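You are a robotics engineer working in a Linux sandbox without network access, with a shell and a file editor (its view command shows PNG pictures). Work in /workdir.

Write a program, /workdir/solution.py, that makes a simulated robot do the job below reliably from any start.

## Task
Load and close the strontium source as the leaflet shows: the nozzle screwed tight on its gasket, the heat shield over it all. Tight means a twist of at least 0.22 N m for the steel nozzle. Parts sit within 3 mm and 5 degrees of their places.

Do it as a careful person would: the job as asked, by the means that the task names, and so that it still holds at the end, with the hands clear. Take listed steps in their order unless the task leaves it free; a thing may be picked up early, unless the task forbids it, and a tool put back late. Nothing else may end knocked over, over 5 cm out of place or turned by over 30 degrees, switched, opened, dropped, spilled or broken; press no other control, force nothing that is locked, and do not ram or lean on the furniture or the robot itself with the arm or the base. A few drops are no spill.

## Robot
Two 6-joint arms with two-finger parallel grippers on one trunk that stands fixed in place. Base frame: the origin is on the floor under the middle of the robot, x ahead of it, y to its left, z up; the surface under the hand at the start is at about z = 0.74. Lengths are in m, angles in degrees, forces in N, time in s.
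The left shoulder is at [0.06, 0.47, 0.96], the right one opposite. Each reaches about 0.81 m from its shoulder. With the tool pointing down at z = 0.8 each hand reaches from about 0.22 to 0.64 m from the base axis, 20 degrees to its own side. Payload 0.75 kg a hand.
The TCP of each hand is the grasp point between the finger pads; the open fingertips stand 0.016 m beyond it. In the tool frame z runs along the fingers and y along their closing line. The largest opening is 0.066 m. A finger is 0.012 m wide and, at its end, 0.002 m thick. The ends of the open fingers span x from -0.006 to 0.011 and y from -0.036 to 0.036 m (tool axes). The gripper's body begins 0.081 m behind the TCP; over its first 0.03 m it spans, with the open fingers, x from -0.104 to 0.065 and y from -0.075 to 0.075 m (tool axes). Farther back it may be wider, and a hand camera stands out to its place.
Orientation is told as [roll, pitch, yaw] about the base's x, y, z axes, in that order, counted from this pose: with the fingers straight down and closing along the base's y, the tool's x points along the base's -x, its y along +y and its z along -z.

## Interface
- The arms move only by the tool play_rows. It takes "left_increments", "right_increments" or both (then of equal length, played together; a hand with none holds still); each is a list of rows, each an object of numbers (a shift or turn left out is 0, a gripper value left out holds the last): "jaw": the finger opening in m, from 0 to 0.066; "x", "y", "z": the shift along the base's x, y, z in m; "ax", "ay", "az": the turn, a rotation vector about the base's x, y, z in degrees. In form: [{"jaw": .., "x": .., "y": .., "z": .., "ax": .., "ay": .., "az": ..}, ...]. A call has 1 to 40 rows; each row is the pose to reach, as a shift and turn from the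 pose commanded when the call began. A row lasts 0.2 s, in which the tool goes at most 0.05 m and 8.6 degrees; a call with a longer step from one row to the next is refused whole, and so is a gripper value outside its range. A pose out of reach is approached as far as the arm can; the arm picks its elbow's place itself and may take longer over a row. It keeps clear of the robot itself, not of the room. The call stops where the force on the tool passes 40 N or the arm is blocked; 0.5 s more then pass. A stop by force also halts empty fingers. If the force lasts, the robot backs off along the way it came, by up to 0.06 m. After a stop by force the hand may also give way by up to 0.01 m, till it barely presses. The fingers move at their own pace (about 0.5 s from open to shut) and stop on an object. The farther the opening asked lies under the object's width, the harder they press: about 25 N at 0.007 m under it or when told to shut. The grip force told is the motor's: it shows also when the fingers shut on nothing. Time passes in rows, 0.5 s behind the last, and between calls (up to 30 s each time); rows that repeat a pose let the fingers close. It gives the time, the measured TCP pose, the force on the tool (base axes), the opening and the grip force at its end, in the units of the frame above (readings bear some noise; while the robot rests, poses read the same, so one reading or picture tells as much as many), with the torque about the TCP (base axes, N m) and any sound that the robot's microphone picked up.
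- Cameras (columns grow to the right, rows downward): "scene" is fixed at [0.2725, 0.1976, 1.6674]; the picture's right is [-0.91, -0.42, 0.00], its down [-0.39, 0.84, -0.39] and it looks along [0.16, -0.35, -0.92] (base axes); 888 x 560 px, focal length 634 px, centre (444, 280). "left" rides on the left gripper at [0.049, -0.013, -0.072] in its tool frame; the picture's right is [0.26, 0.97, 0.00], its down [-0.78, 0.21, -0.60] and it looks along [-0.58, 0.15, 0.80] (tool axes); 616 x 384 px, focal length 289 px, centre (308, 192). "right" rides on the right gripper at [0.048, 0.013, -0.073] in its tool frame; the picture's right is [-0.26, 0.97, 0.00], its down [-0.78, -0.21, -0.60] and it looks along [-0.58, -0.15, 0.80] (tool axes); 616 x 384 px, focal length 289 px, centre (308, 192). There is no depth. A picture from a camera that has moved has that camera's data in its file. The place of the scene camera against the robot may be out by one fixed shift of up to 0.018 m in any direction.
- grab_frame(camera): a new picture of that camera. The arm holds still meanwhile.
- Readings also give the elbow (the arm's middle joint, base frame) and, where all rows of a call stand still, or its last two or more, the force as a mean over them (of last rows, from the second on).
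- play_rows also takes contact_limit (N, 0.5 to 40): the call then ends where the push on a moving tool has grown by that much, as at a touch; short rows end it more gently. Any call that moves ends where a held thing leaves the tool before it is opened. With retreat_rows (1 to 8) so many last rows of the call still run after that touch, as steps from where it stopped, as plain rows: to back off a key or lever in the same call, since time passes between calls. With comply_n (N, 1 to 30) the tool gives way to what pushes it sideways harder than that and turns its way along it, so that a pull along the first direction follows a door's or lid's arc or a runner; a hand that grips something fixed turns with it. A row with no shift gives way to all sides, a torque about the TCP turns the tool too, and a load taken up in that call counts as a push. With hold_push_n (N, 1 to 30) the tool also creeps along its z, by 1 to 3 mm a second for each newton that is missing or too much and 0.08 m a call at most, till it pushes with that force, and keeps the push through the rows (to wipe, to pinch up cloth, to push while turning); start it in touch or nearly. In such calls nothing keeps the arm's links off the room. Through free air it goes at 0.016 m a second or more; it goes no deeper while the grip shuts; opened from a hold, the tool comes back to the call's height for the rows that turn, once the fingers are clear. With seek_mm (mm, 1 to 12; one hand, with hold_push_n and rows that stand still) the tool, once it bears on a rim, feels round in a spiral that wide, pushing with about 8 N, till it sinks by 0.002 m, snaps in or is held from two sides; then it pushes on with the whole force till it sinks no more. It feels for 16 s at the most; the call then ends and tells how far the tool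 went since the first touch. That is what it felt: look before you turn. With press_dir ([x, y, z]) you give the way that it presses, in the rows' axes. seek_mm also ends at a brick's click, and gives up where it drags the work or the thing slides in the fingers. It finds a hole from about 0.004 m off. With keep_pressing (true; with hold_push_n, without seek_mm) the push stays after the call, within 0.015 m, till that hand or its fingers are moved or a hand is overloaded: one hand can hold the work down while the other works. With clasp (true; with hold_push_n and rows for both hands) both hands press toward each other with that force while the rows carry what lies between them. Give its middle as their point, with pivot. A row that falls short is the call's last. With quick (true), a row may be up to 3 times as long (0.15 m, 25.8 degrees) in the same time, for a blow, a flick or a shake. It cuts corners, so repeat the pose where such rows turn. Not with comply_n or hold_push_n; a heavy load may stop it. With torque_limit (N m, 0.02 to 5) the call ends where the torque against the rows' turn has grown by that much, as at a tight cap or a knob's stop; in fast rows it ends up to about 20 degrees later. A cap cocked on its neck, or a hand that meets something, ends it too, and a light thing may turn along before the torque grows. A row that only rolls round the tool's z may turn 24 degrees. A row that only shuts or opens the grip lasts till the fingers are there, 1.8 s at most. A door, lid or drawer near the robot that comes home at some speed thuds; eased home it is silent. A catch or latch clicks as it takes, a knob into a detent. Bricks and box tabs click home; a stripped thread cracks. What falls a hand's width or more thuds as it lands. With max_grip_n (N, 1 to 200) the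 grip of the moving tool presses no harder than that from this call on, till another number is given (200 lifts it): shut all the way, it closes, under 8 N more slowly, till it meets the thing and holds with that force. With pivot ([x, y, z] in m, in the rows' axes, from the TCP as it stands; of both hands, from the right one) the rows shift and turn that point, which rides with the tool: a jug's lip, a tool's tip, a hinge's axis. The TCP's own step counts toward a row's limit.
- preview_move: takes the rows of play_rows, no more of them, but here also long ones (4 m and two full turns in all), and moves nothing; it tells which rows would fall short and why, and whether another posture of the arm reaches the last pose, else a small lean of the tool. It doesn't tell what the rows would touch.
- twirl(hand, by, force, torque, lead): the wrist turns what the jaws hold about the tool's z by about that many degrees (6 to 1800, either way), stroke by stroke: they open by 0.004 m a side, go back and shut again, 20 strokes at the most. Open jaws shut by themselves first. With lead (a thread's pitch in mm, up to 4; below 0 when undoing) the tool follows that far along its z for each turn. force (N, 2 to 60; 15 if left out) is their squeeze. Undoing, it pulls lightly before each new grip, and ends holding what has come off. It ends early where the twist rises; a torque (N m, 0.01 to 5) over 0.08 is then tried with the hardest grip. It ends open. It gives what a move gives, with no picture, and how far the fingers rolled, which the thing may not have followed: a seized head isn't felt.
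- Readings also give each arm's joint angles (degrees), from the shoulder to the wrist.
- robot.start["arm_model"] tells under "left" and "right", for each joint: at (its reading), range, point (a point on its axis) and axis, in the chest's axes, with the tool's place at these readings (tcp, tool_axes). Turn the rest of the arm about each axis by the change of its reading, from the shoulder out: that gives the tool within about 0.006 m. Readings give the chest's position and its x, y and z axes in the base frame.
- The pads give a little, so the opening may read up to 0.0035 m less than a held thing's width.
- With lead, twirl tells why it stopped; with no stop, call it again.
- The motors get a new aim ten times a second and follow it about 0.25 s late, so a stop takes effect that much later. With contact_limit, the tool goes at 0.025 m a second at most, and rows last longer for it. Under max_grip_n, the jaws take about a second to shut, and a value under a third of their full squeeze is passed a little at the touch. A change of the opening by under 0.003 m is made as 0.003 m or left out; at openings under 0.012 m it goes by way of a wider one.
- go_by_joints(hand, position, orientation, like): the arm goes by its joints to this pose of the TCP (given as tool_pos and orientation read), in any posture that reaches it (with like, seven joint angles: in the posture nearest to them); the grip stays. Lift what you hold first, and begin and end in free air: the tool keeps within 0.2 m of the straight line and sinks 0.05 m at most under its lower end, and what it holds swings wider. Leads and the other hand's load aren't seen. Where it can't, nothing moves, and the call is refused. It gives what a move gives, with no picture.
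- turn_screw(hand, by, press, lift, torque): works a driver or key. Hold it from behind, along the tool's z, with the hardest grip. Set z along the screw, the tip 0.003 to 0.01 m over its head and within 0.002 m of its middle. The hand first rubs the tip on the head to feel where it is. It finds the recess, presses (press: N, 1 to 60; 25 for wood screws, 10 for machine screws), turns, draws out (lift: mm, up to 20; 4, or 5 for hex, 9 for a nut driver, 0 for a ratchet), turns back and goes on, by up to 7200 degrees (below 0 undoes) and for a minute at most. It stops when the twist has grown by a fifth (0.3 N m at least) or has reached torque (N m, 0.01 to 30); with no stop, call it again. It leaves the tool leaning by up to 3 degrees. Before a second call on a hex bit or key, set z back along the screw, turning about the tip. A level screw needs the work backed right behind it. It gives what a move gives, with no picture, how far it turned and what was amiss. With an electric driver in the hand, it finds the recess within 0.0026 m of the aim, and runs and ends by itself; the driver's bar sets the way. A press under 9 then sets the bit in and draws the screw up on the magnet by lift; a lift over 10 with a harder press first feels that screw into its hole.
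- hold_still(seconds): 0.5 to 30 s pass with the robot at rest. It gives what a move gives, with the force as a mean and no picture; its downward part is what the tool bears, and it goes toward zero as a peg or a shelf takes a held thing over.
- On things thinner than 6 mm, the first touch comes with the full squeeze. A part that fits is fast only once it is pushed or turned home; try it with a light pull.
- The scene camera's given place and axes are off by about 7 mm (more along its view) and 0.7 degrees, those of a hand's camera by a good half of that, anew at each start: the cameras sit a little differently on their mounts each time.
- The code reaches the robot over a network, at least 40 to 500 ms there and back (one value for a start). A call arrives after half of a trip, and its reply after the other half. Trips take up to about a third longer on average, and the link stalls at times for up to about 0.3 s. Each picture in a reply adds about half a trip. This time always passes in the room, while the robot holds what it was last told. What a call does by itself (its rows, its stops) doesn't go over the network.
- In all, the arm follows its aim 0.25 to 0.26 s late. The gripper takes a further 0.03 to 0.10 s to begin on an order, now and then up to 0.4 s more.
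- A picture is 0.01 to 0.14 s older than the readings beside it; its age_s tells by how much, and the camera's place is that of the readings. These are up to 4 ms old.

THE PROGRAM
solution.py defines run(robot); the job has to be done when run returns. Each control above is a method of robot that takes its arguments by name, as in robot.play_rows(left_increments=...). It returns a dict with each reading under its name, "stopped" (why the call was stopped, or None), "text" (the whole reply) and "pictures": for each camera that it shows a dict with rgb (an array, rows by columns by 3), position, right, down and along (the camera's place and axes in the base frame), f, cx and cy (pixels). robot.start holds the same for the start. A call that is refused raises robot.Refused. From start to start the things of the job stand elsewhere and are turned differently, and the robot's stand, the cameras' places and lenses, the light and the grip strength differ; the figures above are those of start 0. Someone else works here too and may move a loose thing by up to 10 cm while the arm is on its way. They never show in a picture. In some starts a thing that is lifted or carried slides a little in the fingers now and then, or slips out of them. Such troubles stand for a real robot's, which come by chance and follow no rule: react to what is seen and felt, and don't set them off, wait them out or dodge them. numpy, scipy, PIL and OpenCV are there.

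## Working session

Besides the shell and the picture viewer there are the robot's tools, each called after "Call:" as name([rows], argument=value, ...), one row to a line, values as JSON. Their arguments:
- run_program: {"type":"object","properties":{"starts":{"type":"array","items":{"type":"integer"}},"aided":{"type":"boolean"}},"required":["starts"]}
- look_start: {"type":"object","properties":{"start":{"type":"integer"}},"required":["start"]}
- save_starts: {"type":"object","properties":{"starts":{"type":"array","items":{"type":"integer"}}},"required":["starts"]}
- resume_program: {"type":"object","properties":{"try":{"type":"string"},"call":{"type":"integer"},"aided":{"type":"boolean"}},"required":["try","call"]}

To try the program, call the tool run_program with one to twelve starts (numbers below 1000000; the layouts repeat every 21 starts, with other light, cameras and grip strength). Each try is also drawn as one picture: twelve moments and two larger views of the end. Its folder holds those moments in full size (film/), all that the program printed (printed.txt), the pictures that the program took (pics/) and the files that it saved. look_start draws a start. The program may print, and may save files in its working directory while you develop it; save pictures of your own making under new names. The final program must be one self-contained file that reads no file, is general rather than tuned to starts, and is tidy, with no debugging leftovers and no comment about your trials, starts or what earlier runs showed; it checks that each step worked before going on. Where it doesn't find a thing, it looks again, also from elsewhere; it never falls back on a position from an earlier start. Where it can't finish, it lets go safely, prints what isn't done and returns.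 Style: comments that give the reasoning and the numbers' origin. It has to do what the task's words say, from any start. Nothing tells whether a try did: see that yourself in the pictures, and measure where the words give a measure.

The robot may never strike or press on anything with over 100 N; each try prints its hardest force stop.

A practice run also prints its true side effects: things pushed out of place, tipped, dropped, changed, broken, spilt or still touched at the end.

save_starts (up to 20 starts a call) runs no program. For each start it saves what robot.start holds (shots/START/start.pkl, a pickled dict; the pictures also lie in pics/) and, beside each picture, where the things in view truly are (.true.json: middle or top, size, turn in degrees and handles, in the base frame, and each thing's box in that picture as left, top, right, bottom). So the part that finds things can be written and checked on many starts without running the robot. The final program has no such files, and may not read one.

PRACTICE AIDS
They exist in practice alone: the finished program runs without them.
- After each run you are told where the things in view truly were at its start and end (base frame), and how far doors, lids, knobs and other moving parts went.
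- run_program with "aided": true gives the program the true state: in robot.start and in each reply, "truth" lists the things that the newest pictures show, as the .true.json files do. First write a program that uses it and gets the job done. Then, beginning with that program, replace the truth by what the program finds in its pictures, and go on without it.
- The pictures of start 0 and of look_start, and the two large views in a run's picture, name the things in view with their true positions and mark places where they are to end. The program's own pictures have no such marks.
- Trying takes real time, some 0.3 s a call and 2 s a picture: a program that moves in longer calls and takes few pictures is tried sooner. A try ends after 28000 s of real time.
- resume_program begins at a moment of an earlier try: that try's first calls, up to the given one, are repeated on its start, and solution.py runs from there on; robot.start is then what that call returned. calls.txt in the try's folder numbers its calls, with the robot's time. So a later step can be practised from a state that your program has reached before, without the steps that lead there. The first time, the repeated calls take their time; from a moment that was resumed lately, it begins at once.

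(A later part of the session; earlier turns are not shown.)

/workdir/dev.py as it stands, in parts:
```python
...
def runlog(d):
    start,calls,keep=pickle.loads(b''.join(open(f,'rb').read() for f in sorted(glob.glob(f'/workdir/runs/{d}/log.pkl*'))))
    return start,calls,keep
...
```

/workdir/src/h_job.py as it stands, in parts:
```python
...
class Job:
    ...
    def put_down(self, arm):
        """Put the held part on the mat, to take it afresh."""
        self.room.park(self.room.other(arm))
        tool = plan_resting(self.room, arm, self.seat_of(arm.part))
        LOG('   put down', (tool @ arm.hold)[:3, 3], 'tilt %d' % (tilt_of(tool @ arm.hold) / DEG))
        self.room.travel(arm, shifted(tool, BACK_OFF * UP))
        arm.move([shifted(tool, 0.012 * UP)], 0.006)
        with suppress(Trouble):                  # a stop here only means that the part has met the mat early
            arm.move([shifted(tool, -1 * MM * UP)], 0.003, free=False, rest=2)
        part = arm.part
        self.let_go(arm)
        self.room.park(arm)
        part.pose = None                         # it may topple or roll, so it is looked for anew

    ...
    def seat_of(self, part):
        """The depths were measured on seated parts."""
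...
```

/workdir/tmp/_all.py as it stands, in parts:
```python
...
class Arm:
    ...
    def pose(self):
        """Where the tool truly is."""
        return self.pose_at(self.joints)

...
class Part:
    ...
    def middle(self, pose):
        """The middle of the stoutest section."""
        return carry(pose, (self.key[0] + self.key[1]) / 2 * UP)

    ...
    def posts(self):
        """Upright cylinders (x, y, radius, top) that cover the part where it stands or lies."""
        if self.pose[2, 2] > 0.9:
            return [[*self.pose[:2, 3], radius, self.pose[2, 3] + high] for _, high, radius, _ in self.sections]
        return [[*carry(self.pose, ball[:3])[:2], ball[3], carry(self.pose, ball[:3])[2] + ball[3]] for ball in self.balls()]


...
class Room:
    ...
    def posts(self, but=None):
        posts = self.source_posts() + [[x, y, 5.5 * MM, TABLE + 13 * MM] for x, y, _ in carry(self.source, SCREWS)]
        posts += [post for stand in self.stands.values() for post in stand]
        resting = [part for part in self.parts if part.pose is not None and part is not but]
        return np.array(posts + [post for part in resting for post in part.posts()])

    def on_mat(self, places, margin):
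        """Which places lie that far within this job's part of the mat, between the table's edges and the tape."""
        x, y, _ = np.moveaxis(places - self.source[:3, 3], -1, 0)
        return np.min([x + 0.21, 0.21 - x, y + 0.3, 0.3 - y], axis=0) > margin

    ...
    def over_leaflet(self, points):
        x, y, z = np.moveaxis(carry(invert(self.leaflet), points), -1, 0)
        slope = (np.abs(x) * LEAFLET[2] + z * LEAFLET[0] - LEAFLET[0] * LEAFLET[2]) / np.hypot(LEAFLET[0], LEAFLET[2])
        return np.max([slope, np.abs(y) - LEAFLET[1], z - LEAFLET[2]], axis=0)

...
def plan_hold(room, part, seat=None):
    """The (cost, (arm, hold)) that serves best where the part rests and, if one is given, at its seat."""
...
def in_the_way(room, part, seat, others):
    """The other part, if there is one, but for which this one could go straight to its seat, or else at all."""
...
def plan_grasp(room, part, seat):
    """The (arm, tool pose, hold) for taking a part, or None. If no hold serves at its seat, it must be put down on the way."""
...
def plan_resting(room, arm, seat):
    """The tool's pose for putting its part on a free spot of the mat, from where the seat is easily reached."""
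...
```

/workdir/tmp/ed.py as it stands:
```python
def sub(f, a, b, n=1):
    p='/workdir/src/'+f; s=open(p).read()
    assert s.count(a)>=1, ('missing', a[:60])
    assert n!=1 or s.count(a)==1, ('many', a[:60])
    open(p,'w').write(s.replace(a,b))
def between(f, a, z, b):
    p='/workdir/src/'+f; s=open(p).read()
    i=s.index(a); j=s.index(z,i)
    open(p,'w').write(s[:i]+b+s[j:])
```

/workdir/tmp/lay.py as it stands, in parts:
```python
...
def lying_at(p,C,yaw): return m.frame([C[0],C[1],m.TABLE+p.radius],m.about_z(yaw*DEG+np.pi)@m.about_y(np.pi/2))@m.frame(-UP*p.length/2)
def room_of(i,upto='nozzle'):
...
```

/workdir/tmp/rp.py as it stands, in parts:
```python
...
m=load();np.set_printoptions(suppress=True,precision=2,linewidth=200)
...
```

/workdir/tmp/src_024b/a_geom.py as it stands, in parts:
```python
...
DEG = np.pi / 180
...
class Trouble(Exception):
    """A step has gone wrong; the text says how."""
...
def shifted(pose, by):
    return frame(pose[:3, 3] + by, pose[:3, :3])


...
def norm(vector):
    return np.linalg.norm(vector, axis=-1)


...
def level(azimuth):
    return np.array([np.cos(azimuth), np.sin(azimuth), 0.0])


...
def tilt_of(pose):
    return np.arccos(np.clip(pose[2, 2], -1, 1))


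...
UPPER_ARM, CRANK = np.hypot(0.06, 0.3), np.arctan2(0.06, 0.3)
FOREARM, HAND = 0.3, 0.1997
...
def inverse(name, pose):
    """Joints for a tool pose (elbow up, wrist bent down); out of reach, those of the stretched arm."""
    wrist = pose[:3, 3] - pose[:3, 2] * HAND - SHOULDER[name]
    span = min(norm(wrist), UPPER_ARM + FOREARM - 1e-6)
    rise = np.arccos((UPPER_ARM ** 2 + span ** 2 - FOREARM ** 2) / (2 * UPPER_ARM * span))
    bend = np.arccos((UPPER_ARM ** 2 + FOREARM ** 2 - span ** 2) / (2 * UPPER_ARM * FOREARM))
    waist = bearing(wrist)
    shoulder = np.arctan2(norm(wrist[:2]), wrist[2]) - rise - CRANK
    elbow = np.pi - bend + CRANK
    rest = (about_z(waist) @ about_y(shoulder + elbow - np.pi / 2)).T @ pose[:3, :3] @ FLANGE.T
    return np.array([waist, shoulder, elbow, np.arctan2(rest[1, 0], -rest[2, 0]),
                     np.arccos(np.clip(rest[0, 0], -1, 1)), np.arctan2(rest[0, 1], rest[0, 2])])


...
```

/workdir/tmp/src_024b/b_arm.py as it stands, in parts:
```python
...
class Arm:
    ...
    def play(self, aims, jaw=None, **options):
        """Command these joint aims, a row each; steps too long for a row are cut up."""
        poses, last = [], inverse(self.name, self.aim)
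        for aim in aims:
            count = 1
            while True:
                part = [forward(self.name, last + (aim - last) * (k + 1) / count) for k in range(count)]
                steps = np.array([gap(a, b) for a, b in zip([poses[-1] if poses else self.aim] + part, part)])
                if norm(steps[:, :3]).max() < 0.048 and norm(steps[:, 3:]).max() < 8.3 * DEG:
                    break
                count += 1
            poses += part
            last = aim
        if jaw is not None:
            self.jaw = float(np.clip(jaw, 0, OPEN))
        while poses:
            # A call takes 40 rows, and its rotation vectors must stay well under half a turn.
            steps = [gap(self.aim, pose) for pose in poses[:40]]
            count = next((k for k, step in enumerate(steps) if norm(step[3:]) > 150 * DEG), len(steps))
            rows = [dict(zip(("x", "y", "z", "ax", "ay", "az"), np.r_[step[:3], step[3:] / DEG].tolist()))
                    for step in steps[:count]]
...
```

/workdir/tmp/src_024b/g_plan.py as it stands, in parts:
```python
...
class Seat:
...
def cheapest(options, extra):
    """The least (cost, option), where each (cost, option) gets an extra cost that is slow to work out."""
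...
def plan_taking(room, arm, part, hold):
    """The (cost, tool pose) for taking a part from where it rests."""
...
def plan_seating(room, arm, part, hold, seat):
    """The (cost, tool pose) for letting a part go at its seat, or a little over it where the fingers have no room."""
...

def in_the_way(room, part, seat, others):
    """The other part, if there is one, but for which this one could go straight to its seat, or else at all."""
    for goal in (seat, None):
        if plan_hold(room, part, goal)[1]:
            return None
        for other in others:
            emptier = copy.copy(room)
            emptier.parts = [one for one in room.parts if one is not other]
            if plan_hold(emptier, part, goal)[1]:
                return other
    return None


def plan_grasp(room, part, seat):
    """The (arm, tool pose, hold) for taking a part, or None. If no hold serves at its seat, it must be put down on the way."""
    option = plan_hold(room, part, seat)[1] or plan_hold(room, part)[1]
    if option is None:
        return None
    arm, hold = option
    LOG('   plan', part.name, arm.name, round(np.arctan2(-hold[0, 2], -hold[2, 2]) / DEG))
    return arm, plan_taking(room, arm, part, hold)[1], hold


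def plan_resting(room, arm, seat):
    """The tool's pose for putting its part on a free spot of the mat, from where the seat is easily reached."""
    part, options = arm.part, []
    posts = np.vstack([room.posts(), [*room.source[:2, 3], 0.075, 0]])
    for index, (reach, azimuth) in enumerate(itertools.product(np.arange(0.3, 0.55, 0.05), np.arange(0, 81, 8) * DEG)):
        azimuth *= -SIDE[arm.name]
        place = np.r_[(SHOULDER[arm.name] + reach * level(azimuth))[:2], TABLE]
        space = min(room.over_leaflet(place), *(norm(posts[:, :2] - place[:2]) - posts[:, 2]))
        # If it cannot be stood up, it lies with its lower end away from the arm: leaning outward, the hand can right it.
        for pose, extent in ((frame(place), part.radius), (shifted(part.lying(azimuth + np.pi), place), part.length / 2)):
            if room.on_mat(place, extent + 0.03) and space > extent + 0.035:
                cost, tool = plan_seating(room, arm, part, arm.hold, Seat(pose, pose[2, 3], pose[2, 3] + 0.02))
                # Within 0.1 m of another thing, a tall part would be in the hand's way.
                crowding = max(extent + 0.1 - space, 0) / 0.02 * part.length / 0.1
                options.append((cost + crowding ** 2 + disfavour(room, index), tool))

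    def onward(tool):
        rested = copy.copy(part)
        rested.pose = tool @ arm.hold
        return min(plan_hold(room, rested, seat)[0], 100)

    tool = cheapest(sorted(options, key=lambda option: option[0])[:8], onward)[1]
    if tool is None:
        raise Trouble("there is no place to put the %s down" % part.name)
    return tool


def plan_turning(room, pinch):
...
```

View /workdir/tmp/a.png

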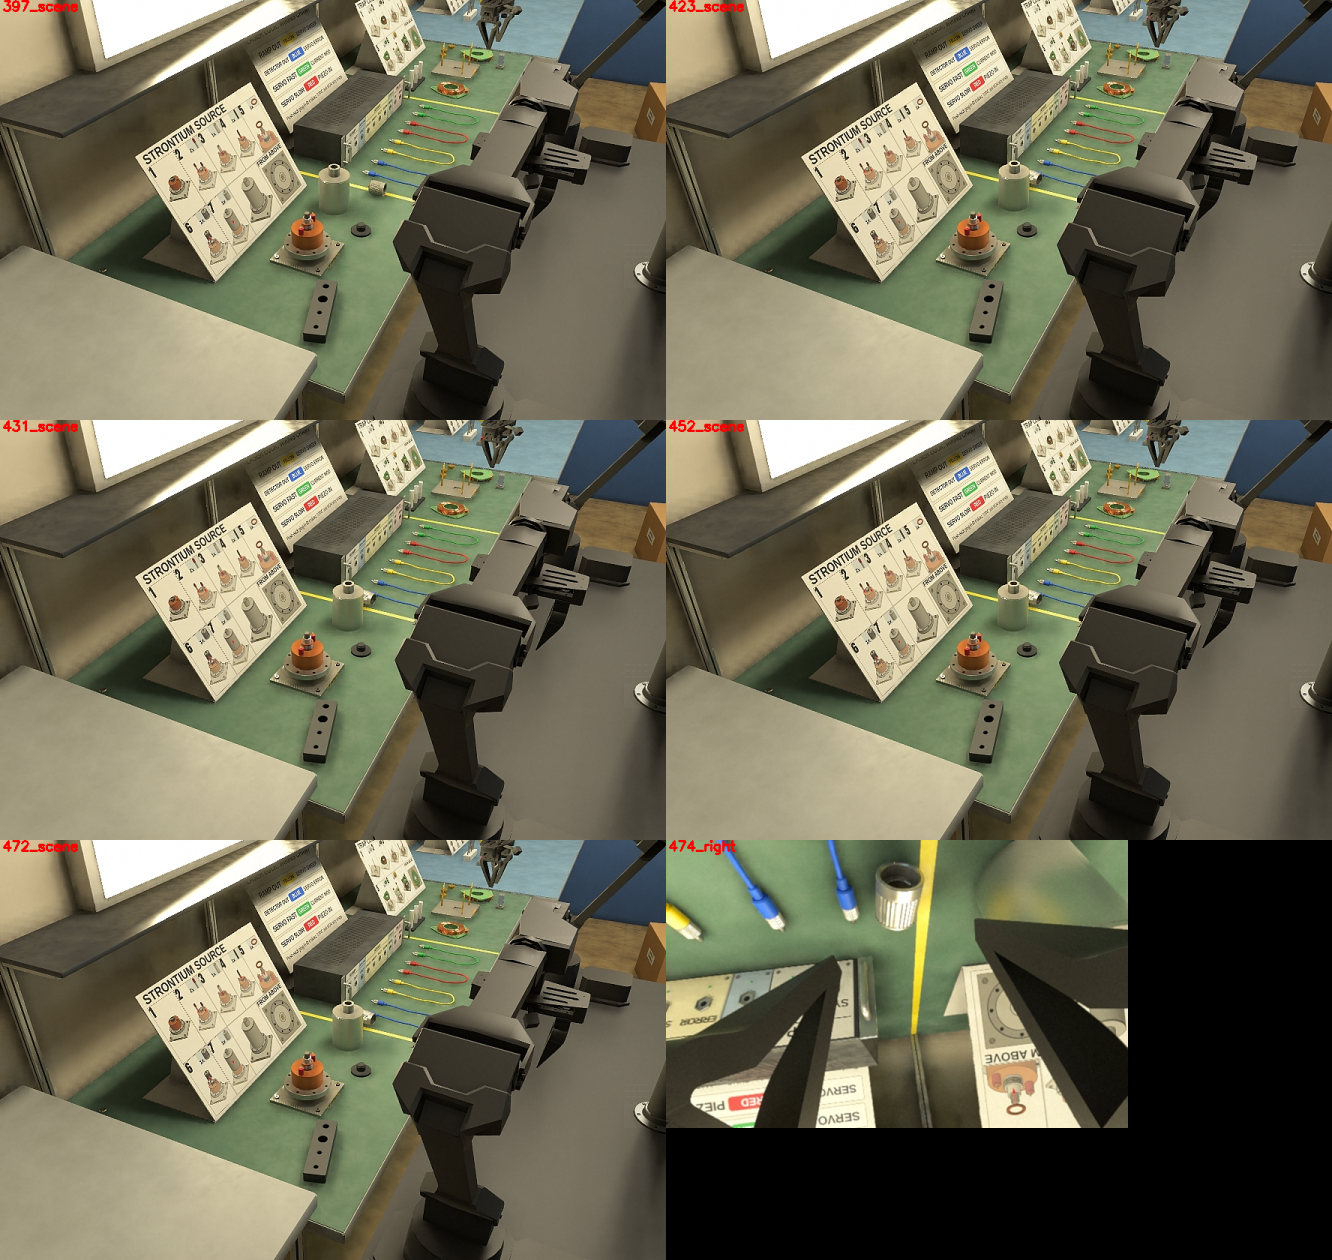

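```bash
cd /workdir; ls -la --time-style=full-iso runs/025_start114 | head -20; ls -la --time-style=full-iso runs/025_start114/pics | tail -8; ls -la --time-style=full-iso runs/025_start115 | head -12;  ls -la --time-style=full-iso runs/025_start113 | head -12; head -5 runs/025_start114/calls.txt; grep -c grab runs/025_start114/calls.txt; ls runs/025_start114/pics | grep -c png; ls runs/025_start114/pics | grep png | head -8
```

```text
total 1736
drwxr-xr-x   4 agent agent    4096 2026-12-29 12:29:00.542885909 +0000 .
drwxr-xr-x 120 agent agent    4096 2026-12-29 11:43:09.698769883 +0000 ..
-rw-r--r--   1 agent agent    9765 1970-01-01 00:00:00.000000000 +0000 calls.txt
drwxr-xr-x   2 agent agent    4096 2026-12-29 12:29:00.446885905 +0000 film
-rw-r--r--   1 agent agent 1608941 1970-01-01 00:00:00.000000000 +0000 film.png
drwxr-xr-x   2 agent agent   12288 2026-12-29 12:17:07.913549651 +0000 pics
-rw-r--r--   1 agent agent     560 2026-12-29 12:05:17.161646942 +0000 printed.txt
-rw-r--r--   1 agent agent  125300 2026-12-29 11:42:13.214169696 +0000 solution.py
-rw-r--r-- 1 agent agent    198 1970-01-01 00:00:00.000000000 +0000 472_scene.json
-rw-r--r-- 1 agent agent 724802 1970-01-01 00:00:00.000000000 +0000 472_scene.png
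-rw-r--r-- 1 agent agent    198 1970-01-01 00:00:00.000000000 +0000 474_right.json
-rw-r--r-- 1 agent agent 348685 1970-01-01 00:00:00.000000000 +0000 474_right.png
-rw-r--r-- 1 agent agent    196 1970-01-01 00:00:00.000000000 +0000 476_right.json
-rw-r--r-- 1 agent agent 354553 1970-01-01 00:00:00.000000000 +0000 476_right.png
-rw-r--r-- 1 agent agent    196 1970-01-01 00:00:00.000000000 +0000 478_right.json
-rw-r--r-- 1 agent agent 349661 1970-01-01 00:00:00.000000000 +0000 478_right.png
total 45172
drwxr-xr-x   4 agent agent     4096 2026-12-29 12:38:20.178909513 +0000 .
drwxr-xr-x 120 agent agent     4096 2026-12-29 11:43:09.698769883 +0000 ..
-rw-r--r--   1 agent agent    14433 1970-01-01 00:00:00.000000000 +0000 calls.txt
drwxr-xr-x   2 agent agent     4096 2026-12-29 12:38:19.998909505 +0000 film
-rw-r--r--   1 agent agent  1477105 1970-01-01 00:00:00.000000000 +0000 film.png
-rw-r--r--   1 agent agent 15000000 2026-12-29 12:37:12.025735878 +0000 log.pkl
-rw-r--r--   1 agent agent 15000000 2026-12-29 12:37:12.031235792 +0000 log.pkl.1
-rw-r--r--   1 agent agent 14537114 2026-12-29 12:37:12.043012310 +0000 log.pkl.2
-rw-r--r--   1 agent agent    53906 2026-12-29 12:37:11.974831822 +0000 log.txt
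drwxr-xr-x   2 agent agent    12288 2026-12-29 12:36:46.814905575 +0000 pics
-rw-r--r--   1 agent agent       61 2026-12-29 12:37:11.970906636 +0000 printed.txt
total 47068
drwxr-xr-x   4 agent agent     4096 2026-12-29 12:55:03.910951849 +0000 .
drwxr-xr-x 120 agent agent     4096 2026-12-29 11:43:09.698769883 +0000 ..
-rw-r--r--   1 agent agent    16269 1970-01-01 00:00:00.000000000 +0000 calls.txt
drwxr-xr-x   2 agent agent     4096 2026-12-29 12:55:03.742951842 +0000 film
-rw-r--r--   1 agent agent  1522981 1970-01-01 00:00:00.000000000 +0000 film.png
-rw-r--r--   1 agent agent 15000000 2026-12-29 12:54:03.706075478 +0000 log.pkl
-rw-r--r--   1 agent agent 15000000 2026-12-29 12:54:03.713140943 +0000 log.pkl.1
-rw-r--r--   1 agent agent 15000000 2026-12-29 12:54:03.730296285 +0000 log.pkl.2
-rw-r--r--   1 agent agent  1427355 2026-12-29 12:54:03.745993806 +0000 log.pkl.3
-rw-r--r--   1 agent agent    60362 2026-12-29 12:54:03.628641682 +0000 log.txt
drwxr-xr-x   2 agent agent    12288 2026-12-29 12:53:42.070948397 +0000 pics
1 6.2 s play_rows
2 10.1 s play_rows
3 10.9 s go_by_joints
4 11.7 s go_by_joints
5 11.8 s grab_frame
117
120
000_left.png
000_right.png
000_scene.png
007_scene.png
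010_left.png
012_left.png
014_left.png
017_left.png
```

```bash
cd /workdir/tmp; cat > t20.py <<'E'
from lay import *
import time
J=room_of(9);room=J.room;nz,sh=J.nozzle,J.shield
room.leaflet=room.leaflet
nz.pose=lying_at(nz,(.475,-.221),-178);seat=J.seat_of(nz)
m.LOG=lambda *a:print('   ',*a)
for k in range(4):
    t=time.time()
    print('hold seat',m.plan_hold(room,nz,seat)[0],'any',m.plan_hold(room,nz)[0],time.time()-t)
    o=m.in_the_way(room,nz,seat,[sh]);print('in the way',o and o.name,time.time()-t)
    if not o: break
    arm,tool,hold=m.plan_grasp(room,sh,None);arm.part,arm.hold=sh,hold;p=sh.pose;sh.pose=None
    tool=m.plan_resting(room,arm,J.seat_of(sh));sh.pose=tool@hold;arm.part=None;print(sh.pose[:3,3],time.time()-t)
E
python3 t20.py
```

```text
hold seat inf any 4.74159904138555 1.7330234050750732
in the way shield 2.5742459297180176
       plan shield right 15
[ 0.48 -0.12  0.74] 2.9552924633026123
hold seat inf any 12.282826487128968 1.94651460647583
in the way shield 2.787504196166992
       plan shield right 7
[ 0.48 -0.12  0.74] 3.147956371307373
hold seat inf any 12.282826487128968 1.9184846878051758
in the way shield 2.7601938247680664
       plan shield right 7
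[ 0.48 -0.12  0.74] 3.12917423248291
hold seat inf any 12.282826487128968 1.9230124950408936
in the way shield 2.7649495601654053
       plan shield right 7
[ 0.48 -0.12  0.74] 3.1345672607421875
```

```bash
cd /workdir; for d in runs/025_* runs/024_*; do echo $d $(ls $d/pics | grep -c png) $(grep -c grab $d/calls.txt) $(tail -1 $d/calls.txt) $(stat -c %y $d/pics | cut -c12-19) $(stat -c %y $d/film | cut -c12-19); done; cat src/c_vision.py | sed -n 1,130p
```

```text
runs/025_start113 117 114 733 1314.9 s play_rows 12:53:42 12:55:03
runs/025_start114 120 117 445 924.5 s play_rows 12:17:07 12:29:00
runs/025_start115 112 109 658 945.2 s play_rows 12:36:46 12:38:19
runs/025_start116 136 133 775 1449.0 s play_rows 12:55:09 12:56:44
runs/025_start117 151 148 469 1144.4 s play_rows 12:35:47 12:37:25
runs/025_start118 111 108 654 1092.5 s play_rows 12:41:17 12:42:37
runs/025_start119 151 148 819 1552.0 s play_rows 13:01:34 13:03:09
runs/025_start120 132 129 712 1450.6 s play_rows 12:58:54 13:00:22
runs/025_start121 121 118 692 1214.2 s play_rows 12:47:31 12:48:56
runs/025_start122 172 169 591 1393.6 s play_rows 12:44:42 12:45:46
runs/025_start124 106 103 636 1229.0 s play_rows 12:48:23 12:49:37
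runs/025_start127 129 126 724 1408.1 s play_rows 12:53:55 12:55:16
runs/024_start201 103 100 656 1049.9 s play_rows 11:32:12 11:33:16
runs/024_start202 105 102 617 920.2 s play_rows 11:27:22 11:28:03
runs/024_start203 112 109 689 1081.3 s play_rows 11:31:07 11:32:07
runs/024_start204 103 100 620 924.4 s play_rows 11:25:36 11:26:41
runs/024_start205 116 113 696 1098.1 s play_rows 11:32:11 11:33:21
runs/024_start206 114 111 719 1039.0 s play_rows 11:32:14 11:33:16
runs/024_start207 107 104 655 1073.2 s play_rows 11:31:57 11:33:05
runs/024_start208 101 98 630 901.1 s play_rows 11:25:16 11:26:23
runs/024_start209 107 104 623 1003.7 s play_rows 11:29:36 11:30:32
runs/024_start210 106 103 629 1092.5 s play_rows 11:32:24 11:33:27
runs/024_start211 101 98 642 998.9 s play_rows 11:29:03 11:30:02
runs/024_start212 105 102 629 898.6 s play_rows 11:26:09 11:27:16


# ------------------------------------------------------------------ vision

# A finger in the tool frame, with y counted from its inner face; fitted to hand-camera pictures at several
# openings. Its outline there is made of three straight edges (start, direction, length, way out): the ridge
# on the camera's side, the tip and the far edge of the inner face. Two convex pieces cover all of it.
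FINGER_EDGES = [((9.6, 2.3, 13.5), (0.2, 0.43, -1), 20, (0.3, 1, 0.3)), ((1, 0, 15.1), (1, 0, 0), 7, (0, 0, 1)),
                ((-1, 0.1, 13.5), (-0.35, 0.1, -1), 34, (-1, 0, 0))]
FINGER_PIECES = [np.array(piece) * MM for piece in (
    [(0, 0, 15.1), (9.3, 0, 15.1), (9.3, 1.9, 15.1), (0, 1.9, 15.1),
     (22, 6, -50), (22, 30, -50), (-23, 6, -50), (-23, 30, -50)],
    [(x, y, z) for x, z in ((18, -30), (26, -42), (29, -52), (25, -62), (-25, -62)) for y in (6, 33)])]
FINGER_PLANES = [ConvexHull(piece).equations for piece in FINGER_PIECES]


class View:
    """A picture with its camera's pose; that of a hand camera follows the arm's calibration."""

    def __init__(self, picture, arm=None):
        self.rgb = cv2.GaussianBlur(np.asarray(picture["rgb"], np.float32), (0, 0), 0.6)
        self.focal = picture["f"]
        # The given centre counts from the picture's corner, an index from the first pixel's middle.
        self.centre = np.array([picture["cx"], picture["cy"]]) - 0.5
        self.size = np.array(self.rgb.shape[1::-1])
        self.pose = frame(picture["position"], Rotation.from_matrix(
            np.array([picture["right"], picture["down"], picture["along"]]).T).as_matrix())
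        self.arm = arm
        self.screens = []                        # functions that tell which points other things hide from an eye
        self.mask = np.zeros(self.rgb.shape[:2], np.uint8)      # set where the picture is to be ignored
        self.maps = {}                           # the colours, worked out once for all copies of the view
        if arm:
            self.joints, self.width = inverse(arm.name, self.pose @ invert(arm.given_mount)), arm.width
            self.refresh()

    def refresh(self):
        """Take over the arm's present calibration, and mask its fingers, each with a bit of its own."""
        self.tool = self.arm.pose_at(self.joints)
        self.pose = self.tool @ self.arm.mount
        self.mask[:] = 0
        for bit, side in ((1, -1), (2, 1)):
            finger = np.zeros_like(self.mask)
            for piece in FINGER_PIECES:
                corners = self.project(carry(self.tool, (piece + [0, self.width / 2, 0]) * [1, side, 1]))
                cv2.fillConvexPoly(finger, cv2.convexHull(np.round(corners).astype(np.int32)), bit)
            self.mask |= cv2.dilate(finger, np.ones((5, 5), np.uint8))

    def moved(self, motion):
        """The same picture with its camera's pose corrected."""
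        view = copy.copy(self)
        view.pose = motion @ self.pose
        if self.arm:
            view.tool = motion @ self.tool
        return view

    def since(self, earlier, place, radius):
        """The fixed camera's picture, masked but for what has changed since an earlier one, and round a place."""
        view = copy.copy(self)
        change = cv2.GaussianBlur(np.log((self.rgb + 10) / (earlier.rgb + 10)), (0, 0), 1)
        # Grain changes it by up to 0.04 on this scale; thinner patches than 3 pixels are glints or shifted edges.
        news = (norm(change - np.median(change, (0, 1))) > 0.1).astype(np.uint8)
        news = cv2.dilate(cv2.erode(news, np.ones((3, 3), np.uint8)), np.ones((7, 7), np.uint8))
        cv2.circle(news, self.project(place).astype(int).tolist(), int(radius * self.focal / norm(place - self.eye)) + 2, 1, -1)
        view.mask, view.maps = 1 - news, {}
        return view

    @property
    def eye(self):
        return self.pose[:3, 3]

    def project(self, points):
        seen = (np.asarray(points) - self.eye) @ self.pose[:3, :3]
        return seen[..., :2] / np.maximum(seen[..., 2:], 1e-3) * self.focal + self.centre

    def shows(self, points):
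        """Which points lie in the picture and not behind a finger or a screen."""
        pixels = self.project(points)
        clear = ((pixels > 3) & (pixels < self.size - 4)).all(-1)
        if self.arm:
            covered = self.pick(pixels, self.mask)
            across = carry(invert(self.tool), points)[..., 1]
            for bit, side in ((1, -1), (2, 1)):
                outside = np.maximum(side * across, side * self.arm.mount[1, 3]) > self.width / 2
                clear &= ~(outside & (covered & bit > 0))
        for hides in self.screens:
            clear &= ~hides(points, self.eye)
        return clear

    def sample(self, pixels, image=None):
        image = self.rgb if image is None else image
        where = [pixels[..., 1], pixels[..., 0]]
        if image.ndim == 2:
            return map_coordinates(image, where, order=1, mode="nearest")
        return np.stack([self.sample(pixels, image[..., k]) for k in range(image.shape[2])], -1)

    def pick(self, pixels, image):
        """The nearest pixels' values, zero outside the picture."""
        index = np.clip(pixels + 0.5, 0, self.size - 1).astype(np.int32)
        return image[index[..., 1], index[..., 0]] * (np.abs(pixels - index).max(-1) < 1)

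    def grain(self, blur):
        """Edge direction as a complex number of twice the normal's angle, of length 1 on any clear edge."""
        across, down = (cv2.Sobel(self.rgb, -1, *order) / 8 for order in ((1, 0), (0, 1)))
        field = ((across + 1j * down) ** 2).sum(-1)
        field = field / (np.abs(field) + 60) * (self.mask == 0)
        return cv2.GaussianBlur(field.real, (0, 0), blur) + 1j * cv2.GaussianBlur(field.imag, (0, 0), blur)

    @property
    def colours(self):
        """How well each pixel fits each colour (0 to 1). The green mat tells the light's cast and strength."""
        if self.maps:
            return self.maps
        red, green, blue = np.moveaxis(np.log(self.rgb + 4), -1, 0)
        warmth, blueness = red - green, blue - green
        mat = (warmth < min(np.percentile(warmth, 4) + 0.12, -0.03)) & (blueness < -0.05) & (green > 3.7)
        if mat.sum() < 500:
            mat = warmth <= np.percentile(warmth, 4)
        # In white light the mat has 0.3 less red and 0.25 less blue than green, on this log scale.
        warmth, blueness = warmth - np.median(warmth[mat]) - 0.3, blueness - np.median(blueness[mat]) - 0.25
        light = green - np.median(green[mat])

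        def ramp(value, zero, one):
            return np.clip((value - zero) / (one - zero), 0, 1)

        bare = ramp(warmth, -0.2, -0.1)
        grey = bare * ramp(warmth, 0.3, 0.15) * ramp(blueness, -0.6, -0.4)
        glare = ramp(self.rgb[..., 0], 225, 245)     # polished copper that mirrors a lamp shows white
        orange = ramp(warmth, 0.1, 0.25) * ramp(blueness + 0.3 * warmth, -0.05, -0.2)
        maps = {"bare": bare, "red": ramp(warmth, 0.3, 0.7) * ramp(blueness + 0.3 * warmth, -0.3, -0.1),
                "orange": orange, "dull": (1 - orange) * ramp(self.rgb[..., 0], 220, 190), "copper": np.maximum(orange, glare),
```

```bash
cd /workdir/tmp; cat mc2.py; cp -r ../src src_025b
```

```text
from lay import *
O=pickle.load(open('mc%s.pkl'%sys.argv[1],'rb'))
for i,tag,Np,Sp,a,b,e in O:
    J=room_of(i);N=J.nozzle;N.pose=Np;J.shield.pose=Sp;seat=J.seat_of(N);t=time.time()
    c=m.plan_hold(J.room,N,seat)[0]
    if np.isfinite(c): continue
    w=m.in_the_way(J.room,N,seat,[J.shield]);p=w or N;g=m.plan_grasp(J.room,p,None);r=None
    if g:
        arm,tool,hold=g;arm.part,arm.hold,P=p,hold,p.pose;p.pose=None
        try: T=m.plan_resting(J.room,arm,J.seat_of(p));p.pose=T@hold;r=((p.pose[:3,3]-J.room.source[:3,3]).round(2),round(m.tilt_of(p.pose)/DEG),round(m.plan_hold(J.room,N,seat)[0],1))
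        except m.Trouble as x: r=str(x)
    print(i,tag,np.round([a,b,e],1),'way',w and w.name,g and (g[0].name,'end' if abs(g[2][1,2])>.7 else 'side',round(180-m.tilt_of(g[1])/DEG)),r,'%.0fs'%(time.time()-t),flush=True)
```

```bash
cd /workdir/tmp; cat > e1.py <<'E'
from ed import *
sub('a_geom.py',"span = min(norm(wrist), UPPER_ARM + FOREARM - 1e-6)","span = np.clip(norm(wrist), 0.05, UPPER_ARM + FOREARM - 1e-6)")
sub('b_arm.py','''            count = 1
            while True:
                part =''','''            for count in range(1, 100):
                part =''')
sub('b_arm.py','''                    break
                count += 1
''','''                    break
            else:
                raise Trouble("a move of the %s arm cannot be cut into rows" % self.name)
''')
between('g_plan.py','def in_the_way','def plan_grasp','''def in_the_way(room, part, seat, others):
    """The other part, if there is one, but for which this one could go straight to its seat, or else at all.
    A part that has been put aside before is moved again only if there is no other way."""
    for goal in (seat, None):
        if plan_hold(room, part, goal)[1]:
            return None
        for other in (other for other in others if not (goal and other.handled)):
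            emptier = copy.copy(room)
            emptier.parts = [one for one in room.parts if one is not other]
            if plan_hold(emptier, part, goal)[1]:
                return other
    return None


''')
between('g_plan.py','def plan_resting','    posts = np.vstack','''def plan_resting(room, arm, seats):
    """The tool's pose for putting its part on a free spot of the mat. seats: by part, that of this part and of
    any that it makes way for; they should all be easy to reach afterwards."""
    part, options = arm.part, []
''')
sub('g_plan.py',"np.arange(0.3, 0.55, 0.05), np.arange(0, 81, 8) * DEG","np.arange(0.3, 0.67, 0.04), np.arange(0, 85, 6) * DEG")
between('g_plan.py','    def onward(tool):','    tool = cheapest(sorted','''    def onward(tool):
        later, rested, total = copy.copy(room), copy.copy(part), 0
        rested.pose, later.parts = tool @ arm.hold, room.parts + [rested]
        for one, seat in seats.items():
            one = rested if one is part else one
            cost = plan_hold(later, one, seat)[0]
            # A detour over the mat is worse than any straight way, and a part that cannot be taken worse still.
            total += cost if cost < 50 else min(50 + plan_hold(later, one)[0], 150)
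        return total

''')
sub('h_job.py','''        tool = plan_resting(self.room, arm, self.seat_of(arm.part))
''','''        due = [part for part in self.parts if part not in self.seated][:1]
        tool = plan_resting(self.room, arm, {part: self.seat_of(part) for part in [arm.part] + due
                                             if part is arm.part or part.pose is not None})
''')
E
python3 e1.py; cat > mc3.py <<'E'
"""mc3.py SEED N [part]: play the planning of a fetch through, with the part or the shield moved by up to 10 cm."""
from lay import *
def play(J,N,verbose=False):
    room=J.room;seat=J.seat_of(N);log=[]
    for step in range(8):
        others=[o for o in J.parts if o.pose is not None and o not in (N,J.slug,J.gasket,*J.seated)]
        w=m.in_the_way(room,N,seat,others);p=w or N;g=m.plan_grasp(room,p,None if w else seat)
        if not g: return log+['NO GRASP '+p.name]
        arm,tool,hold=g;c=m.plan_taking(room,arm,p,hold)[0]
        p.handled=True;arm.part,arm.hold,p.pose=p,hold,None
        if p is N:
            cs=m.plan_seating(room,arm,p,hold,seat)
            if cs[1] is not None: return log+['ok %.0f+%.0f'%(c,cs[0])]
        try: T=m.plan_resting(room,arm,{q:J.seat_of(q) for q in (p,N)})
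        except m.Trouble as x: return log+['NO PLACE '+p.name]
        p.pose=T@hold;arm.part=None;log.append('%s%s(%.0f)->%s t%d'%(p.name,arm.name[0],c,(p.pose[:2,3]-room.source[:2,3]).round(2),m.tilt_of(p.pose)/DEG))
    return log+['LOOP']
if __name__=='__main__':
    rng=np.random.default_rng(int(sys.argv[1]));name=sys.argv[3] if len(sys.argv)>3 else 'nozzle'
    if sys.argv[1]=='0':
        J=room_of(9);J.nozzle.pose=lying_at(J.nozzle,(.475,-.221),-178);print(play(J,J.nozzle))
    for k in range(int(sys.argv[2])):
        i=k%21;J=room_of(i,name);N=J.P[name]
        if N.pose is None: continue
        P=N.pose;N.pose=None;posts=J.room.posts()
        for _ in range(50):
            d=m.level(rng.uniform(0,7))*rng.uniform(.04,.1);Q=m.shifted(P,d);c=N.middle(Q)
            if (m.norm(posts[:,:2]-c[:2])-posts[:,2]).min()>N.radius+.012 and J.room.on_mat(c,-.04) and J.room.over_leaflet(c)>N.radius+.005 and np.abs(c-J.room.source[:3,3])[:2].max()>.063+N.radius: break
        N.pose=Q;t=time.time();r=play(J,N)
        if len(r)>1 or not r[0].startswith('ok'): print(k,i,(c[:2]-J.room.source[:2,3]).round(3),r,'%.0fs'%(time.time()-t),flush=True)
E
export OMP_NUM_THREADS=1; (timeout 550 python3 mc3.py 0 126 > mc3_0.txt 2>&1 & timeout 550 python3 mc3.py 1 126 > mc3_1.txt 2>&1; wait); cat mc3_0.txt mc3_1.txt
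```

```text
['shieldr(0)->[ 0.05 -0.17] t0', 'ok 7+9']
43 1 [ 0.1  -0.18] ['nozzler(2)->[-0.14  0.05] t90', 'ok 9+1'] 11s
48 6 [ 0.08 -0.21] ['shieldr(0)->[-0.09 -0.2 ] t0', 'ok 3+4'] 4s
49 7 [ 0.13 -0.05] ['nozzlel(6)->[-0.1   0.24] t90', 'ok 7+4'] 6s
91 7 [ 0.04 -0.1 ] ['nozzlel(6)->[-0.1   0.24] t90', 'ok 7+4'] 7s
93 9 [ 0.01 -0.32] ['shieldr(0)->[ 0.05 -0.17] t0', 'ok 8+14'] 4s
95 11 [0.16 0.08] ['nozzlel(3)->[0.1  0.23] t90', 'ok 8+2'] 7s
32 11 [0.17 0.03] ['nozzlel(6)->[0.1  0.23] t90', 'ok 8+2'] 7s
72 9 [ 0.01 -0.29] ['shieldr(0)->[ 0.05 -0.17] t0', 'ok 6+11'] 4s
74 11 [0.16 0.04] ['nozzlel(5)->[0.1  0.23] t90', 'ok 8+2'] 7s
87 3 [ 0.12 -0.19] ['shieldr(0)->[-0.05 -0.22] t0', 'ok 5+8'] 6s
```

```bash
cd /workdir/tmp; export OMP_NUM_THREADS=1; (for p in crucible shield "first heater"; do echo == $p; timeout 180 python3 mc3.py 2 84 "$p"; done > mc3_2.txt 2>&1 &) ; cd ../runs; for s in 117 122; do echo ==== $s; cat 025_start$s/printed.txt; grep -n -E "DROP|TROUBLE|survey gasket|sight gasket|== " 025_start$s/log.txt | cut -c1-170 | awk '/DROP gasket/{f=1} f' | head -30; done
```

```text
==== 117
staged drop of the slug
staged drop of the gasket
the gasket is not to be found
the gasket is not to be found
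the gasket is not to be found
the gasket is not to be found
the gasket is not to be found
the gasket is not to be found
the gasket is not to be found
Giving up: the gasket could not be put in.
Not done: the gasket is not in, the nozzle is not in, the shield is not in, the nozzle is not tight.
382:[266] DROP gasket 0.531056855532419 [0.4553 0.077  0.9199]
383:[267] TROUBLE staged drop of the gasket
400:[283]    survey gasket [424.   8. 740.] tilt 0 score 0.57
404:[285]    sight gasket score 0.36 share 0.51 [3.1 2.  1.4]
407:[295]    survey gasket [609. 145. 758.] tilt 0 score 0.22
411:[297]    sight gasket score 0.23 share 0.47 [  1.2 -31.6 -18. ]
412:[297] TROUBLE the gasket is not to be found
429:[312]    survey gasket [424.   8. 740.] tilt 0 score 0.62
433:[314]    sight gasket score 0.47 share 0.66 [-1.3  5.5  1.8]
436:[324] TROUBLE the gasket is not to be found
452:[338]    survey gasket [425.   8. 740.] tilt 0 score 0.56
456:[340]    sight gasket score 0.36 share 0.51 [2.8 2.3 1.3]
459:[350] TROUBLE the gasket is not to be found
475:[364]    survey gasket [426.   8. 740.] tilt 0 score 0.55
479:[366]    sight gasket score 0.46 share 0.68 [-6.1  1.5  0.9]
482:[376]    survey gasket [416.  11. 758.] tilt 0 score 0.39
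487:[378]    sight gasket score 0.45 share 0.62 [ 1.4  1.9 -1.3]
488:[378] TROUBLE the gasket is not to be found
505:[394]    survey gasket [414.  21. 758.] tilt 0 score 0.45
510:[396]    sight gasket score 0.15 share 0.42 [-4.2 -6.4 -0.7]
513:[406]    survey gasket [608. 146. 758.] tilt 0 score 0.19
517:[408]    sight gasket score 0.15 share 0.33 [  1.2 -30.4 -18.1]
518:[408] TROUBLE the gasket is not to be found
535:[423]    survey gasket [424.   8. 740.] tilt 0 score 0.48
539:[425]    sight gasket score 0.49 share 0.69 [-1.2  5.5  1.7]
542:[432]    survey gasket [598. -39. 758.] tilt 0 score 0.11
546:[434]    sight gasket score 0.05 share 0.32 [  7.9 -26.3 -17.8]
548:[438] TROUBLE the gasket is not to be found
564:[452]    survey gasket [425.   8. 740.] tilt 0 score 0.59
568:[454]    sight gasket score 0.49 share 0.69 [-4.1  3.7  2.6]
==== 122
staged drop of the slug
staged drop of the gasket
the gasket is not to be found
the gasket is not to be found
the gasket is not to be found
the gasket is not to be found
the gasket is not to be found
the gasket is not to be found
the gasket is not to be found
Giving up: the gasket could not be put in.
Not done: the gasket is not in, the nozzle is not in, the shield is not in, the nozzle is not tight.
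449:[327] DROP gasket 0 [ 0.3107 -0.0807  0.8014]
450:[328] TROUBLE staged drop of the gasket
467:[340]    survey gasket [324. -48. 758.] tilt 0 score 0.72
472:[342]    sight gasket score 0.33 share 0.40 [-7.4 -6.4 -0.2]
474:[348]    survey gasket [328. -75. 740.] tilt 0 score 0.25
479:[350]    sight gasket score 0.46 share 0.44 [-11.1  24.1  17.3]
481:[354]    survey gasket [ 424. -336.  758.] tilt 0 score 0.31
486:[356]    sight gasket score 0.01 share 0.10 [14.9  9.7  0. ]
488:[363] TROUBLE the gasket is not to be found
504:[372]    survey gasket [325. -46. 740.] tilt 0 score 0.73
509:[374]    sight gasket score 0.56 share 0.41 [-1.9 -0.1 -0.4]
513:[376]    sight gasket score 0.54 share 0.36 [ 3.1 -1.3  0. ]
516:[378]    survey gasket [325. -46. 740.] tilt 0 score 0.72
521:[380]    sight gasket score 0.49 share 0.42 [ 1.8 -0.5  0.2]
523:[385]    survey gasket [468. 294. 758.] tilt 0 score 0.22
527:[387]    sight gasket score 0.04 share 0.34 [-21.  -15.6 -18. ]
530:[391]    survey gasket [ 438. -352.  740.] tilt 0 score 0.33
535:[393]    sight gasket score 0.01 share 0.17 [  6.  -32.3  18.3]
537:[397]    survey gasket [319. -54. 758.] tilt 0 score 0.59
542:[399]    sight gasket score 0.48 share 0.47 [ 6.9 -1.2 -0.6]
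544:[403]    survey gasket [ 325. -239.  740.] tilt 0 score 0.35
549:[405]    sight gasket score 0.05 share 0.67 [ 5.4 18.1 18. ]
550:[405] TROUBLE the gasket is not to be found
567:[416]    survey gasket [324. -48. 758.] tilt 0 score 0.72
572:[418]    sight gasket score 0.44 share 0.52 [-2.2 -3.  -0.5]
574:[424]    survey gasket [473. 295. 758.] tilt 0 score 0.25
578:[426]    sight gasket score 0.02 share 0.25 [-21.2   7.3   0.1]
581:[430]    survey gasket [519. -99. 758.] tilt 0 score 0.18
586:[432]    sight gasket score 0.02 share 0.22 [ 3.6  3.5 -0.1]
588:[436]    survey gasket [ 700. -112.  758.] tilt 0 score 0.17
```

```bash
cd /workdir/tmp; python3 - <<'E'
from rp import *
for run in ('025_start117','025_start122'):
    s,c,K=runlog(run);last=None
    for i,x in enumerate(c):
        for t in x[2].get('truth',[]):
            if 'nozzle gasket' in t['name'] and 'centre' in t and t['centre']!=last:
                last=t['centre'];print(run,i+1,x[0],t['centre'],t.get('tilt'),t.get('foot_top_z'))
E
```

```text
025_start117 1 play_rows [0.337, -0.058, 0.759] 0 [0.758, 0.76]
025_start117 262 play_rows [0.34, -0.057, 0.76] 1 [0.758, 0.761]
025_start117 263 play_rows [0.341, -0.059, 0.782] 1 [0.781, 0.784]
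025_start117 264 play_rows [0.341, -0.058, 0.809] 1 [0.808, 0.81]
025_start117 265 play_rows [0.421, 0.023, 0.879] 1 [0.878, 0.88]
025_start122 1 play_rows [0.314, -0.075, 0.759] 0 [0.758, 0.76]
025_start122 326 play_rows [0.314, -0.075, 0.778] 0 [0.777, 0.779]
025_start122 327 play_rows [0.313, -0.076, 0.802] 0 [0.801, 0.803]
025_start122 328 play_rows [0.326, -0.045, 0.744] 165 [0.738, 0.75]
```

```bash
cd /workdir/tmp; cat crop.py; python3 crop.py 0 025_start117:sight:gasket:284:286 025_start117:sight:gasket:313:315 025_start117:sight:gasket:365:379  025_start122:sight:gasket:341:381
```

```text
"""crops round kept fits: crop.py RUN TAG PART LO HI"""
from rp import *
ims=[]
for spec in sys.argv[2:]:
    run,tag,part,lo,hi=spec.split(':');s,c,K=runlog(run)
    for k in K:
        if k['tag']==tag and part in k['extra'][0] and int(lo)<=k['call']<=int(hi):
            J=job_at(s,c,K,k['call']);p=J.P[k['extra'][0]];v=kept_view(J,c,k);P=k['extra'][1]
            ctr=v.project(m.carry(P,p.length/2*UP));w=int(np.clip(max(p.length,2*p.radius)*1.7/m.norm(P[:3,3]-v.eye)*v.focal,60,300))
            im=cv2.getRectSubPix(np.clip(v.rgb[...,::-1],0,255).astype(np.uint8),(w,w),tuple(map(float,ctr)));im=cv2.resize(im,(300,300),interpolation=cv2.INTER_CUBIC)
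            if sys.argv[1]=='1':
                for q in m.outline(v,p.shape,P)[1]: cv2.circle(im,tuple(np.round((q-ctr)*300/w+149.5).astype(int).tolist()),1,(255,0,255),-1)
            cv2.putText(im,'%s:%d'%(run[9:],k['call']),(3,14),0,.5,(0,255,255),1);ims.append(im)
sheet(ims,min(len(ims),4))
```

View /workdir/tmp/a.png

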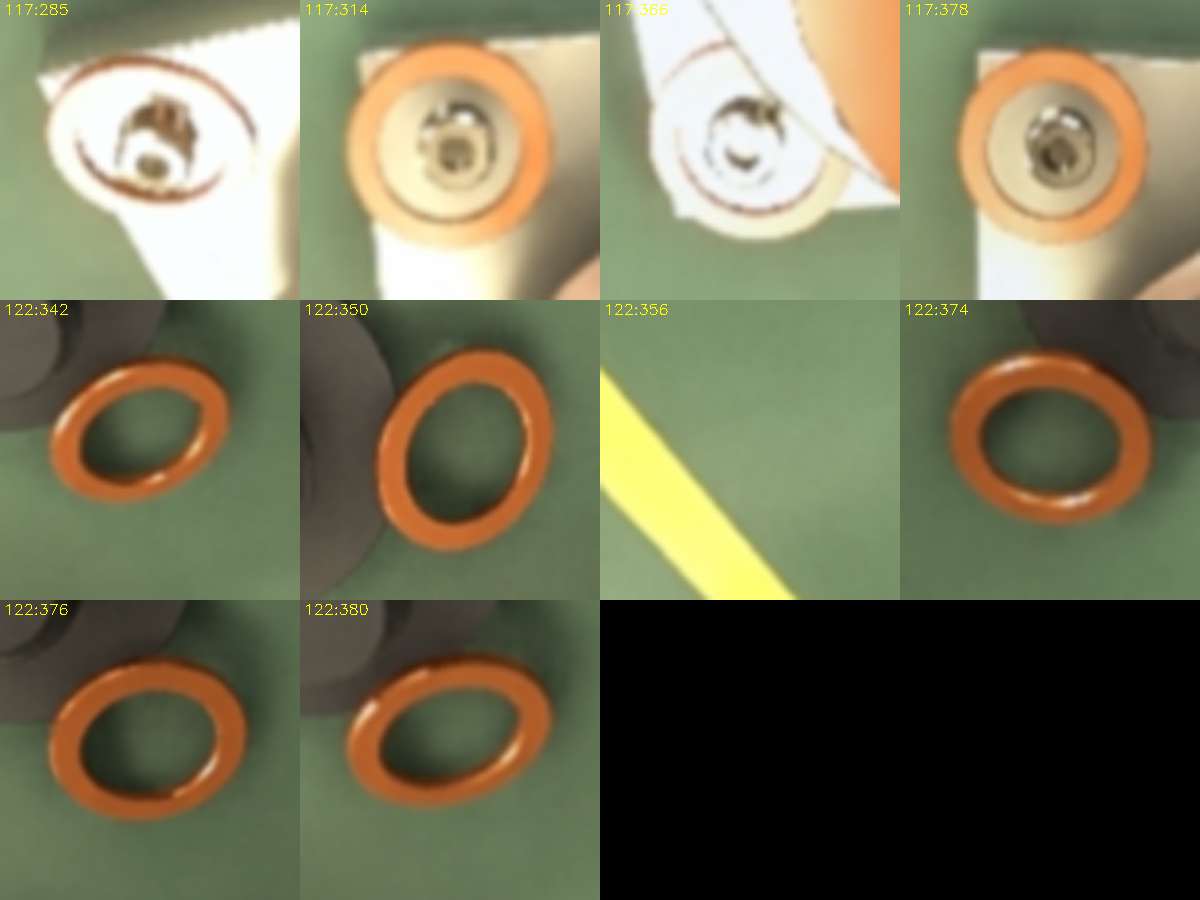

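```bash
cd /workdir/runs; for f in 01[2-9]_*/log.txt 02[0-5]_*/log.txt; do awk -v f=${f%/log.txt} '/ == /{p=$3" "$4} /DROP /{d=1} /TROUBLE/{ if ($0 ~ /staged/) {d=0} else if ($0 ~ /left the (tool|fingers)/ && !d) print f, p, $1 }' $f; done; ls -d 01[2-9]_* 02[0-5]_* | wc -l; cat ../tmp/mc3_2.txt; sed -n '/^# The source/,/^def source_shape/p' ../src/c_vision.py
```

```text
012_start11 tighten left [786]
015_start1 nozzle  [494]
015_start37 nozzle  [272]
015_start5 nozzle  [298]
015_start5 shield  [623]
017_start53 shield  [566]
018_start1 crucible  [145]
018_start47 crucible  [202]
018_start57 tighten left [313]
018_start9 nozzle  [266]
022_start74 shield  [585]
024_start203 slug  [217]
024_start205 shield  [627]
024_start206 crucible  [130]
025_start119 slug  [280]
94
== crucible
67 4 [ 0.15 -0.02] ['NO GRASP crucible'] 2s
== shield
```

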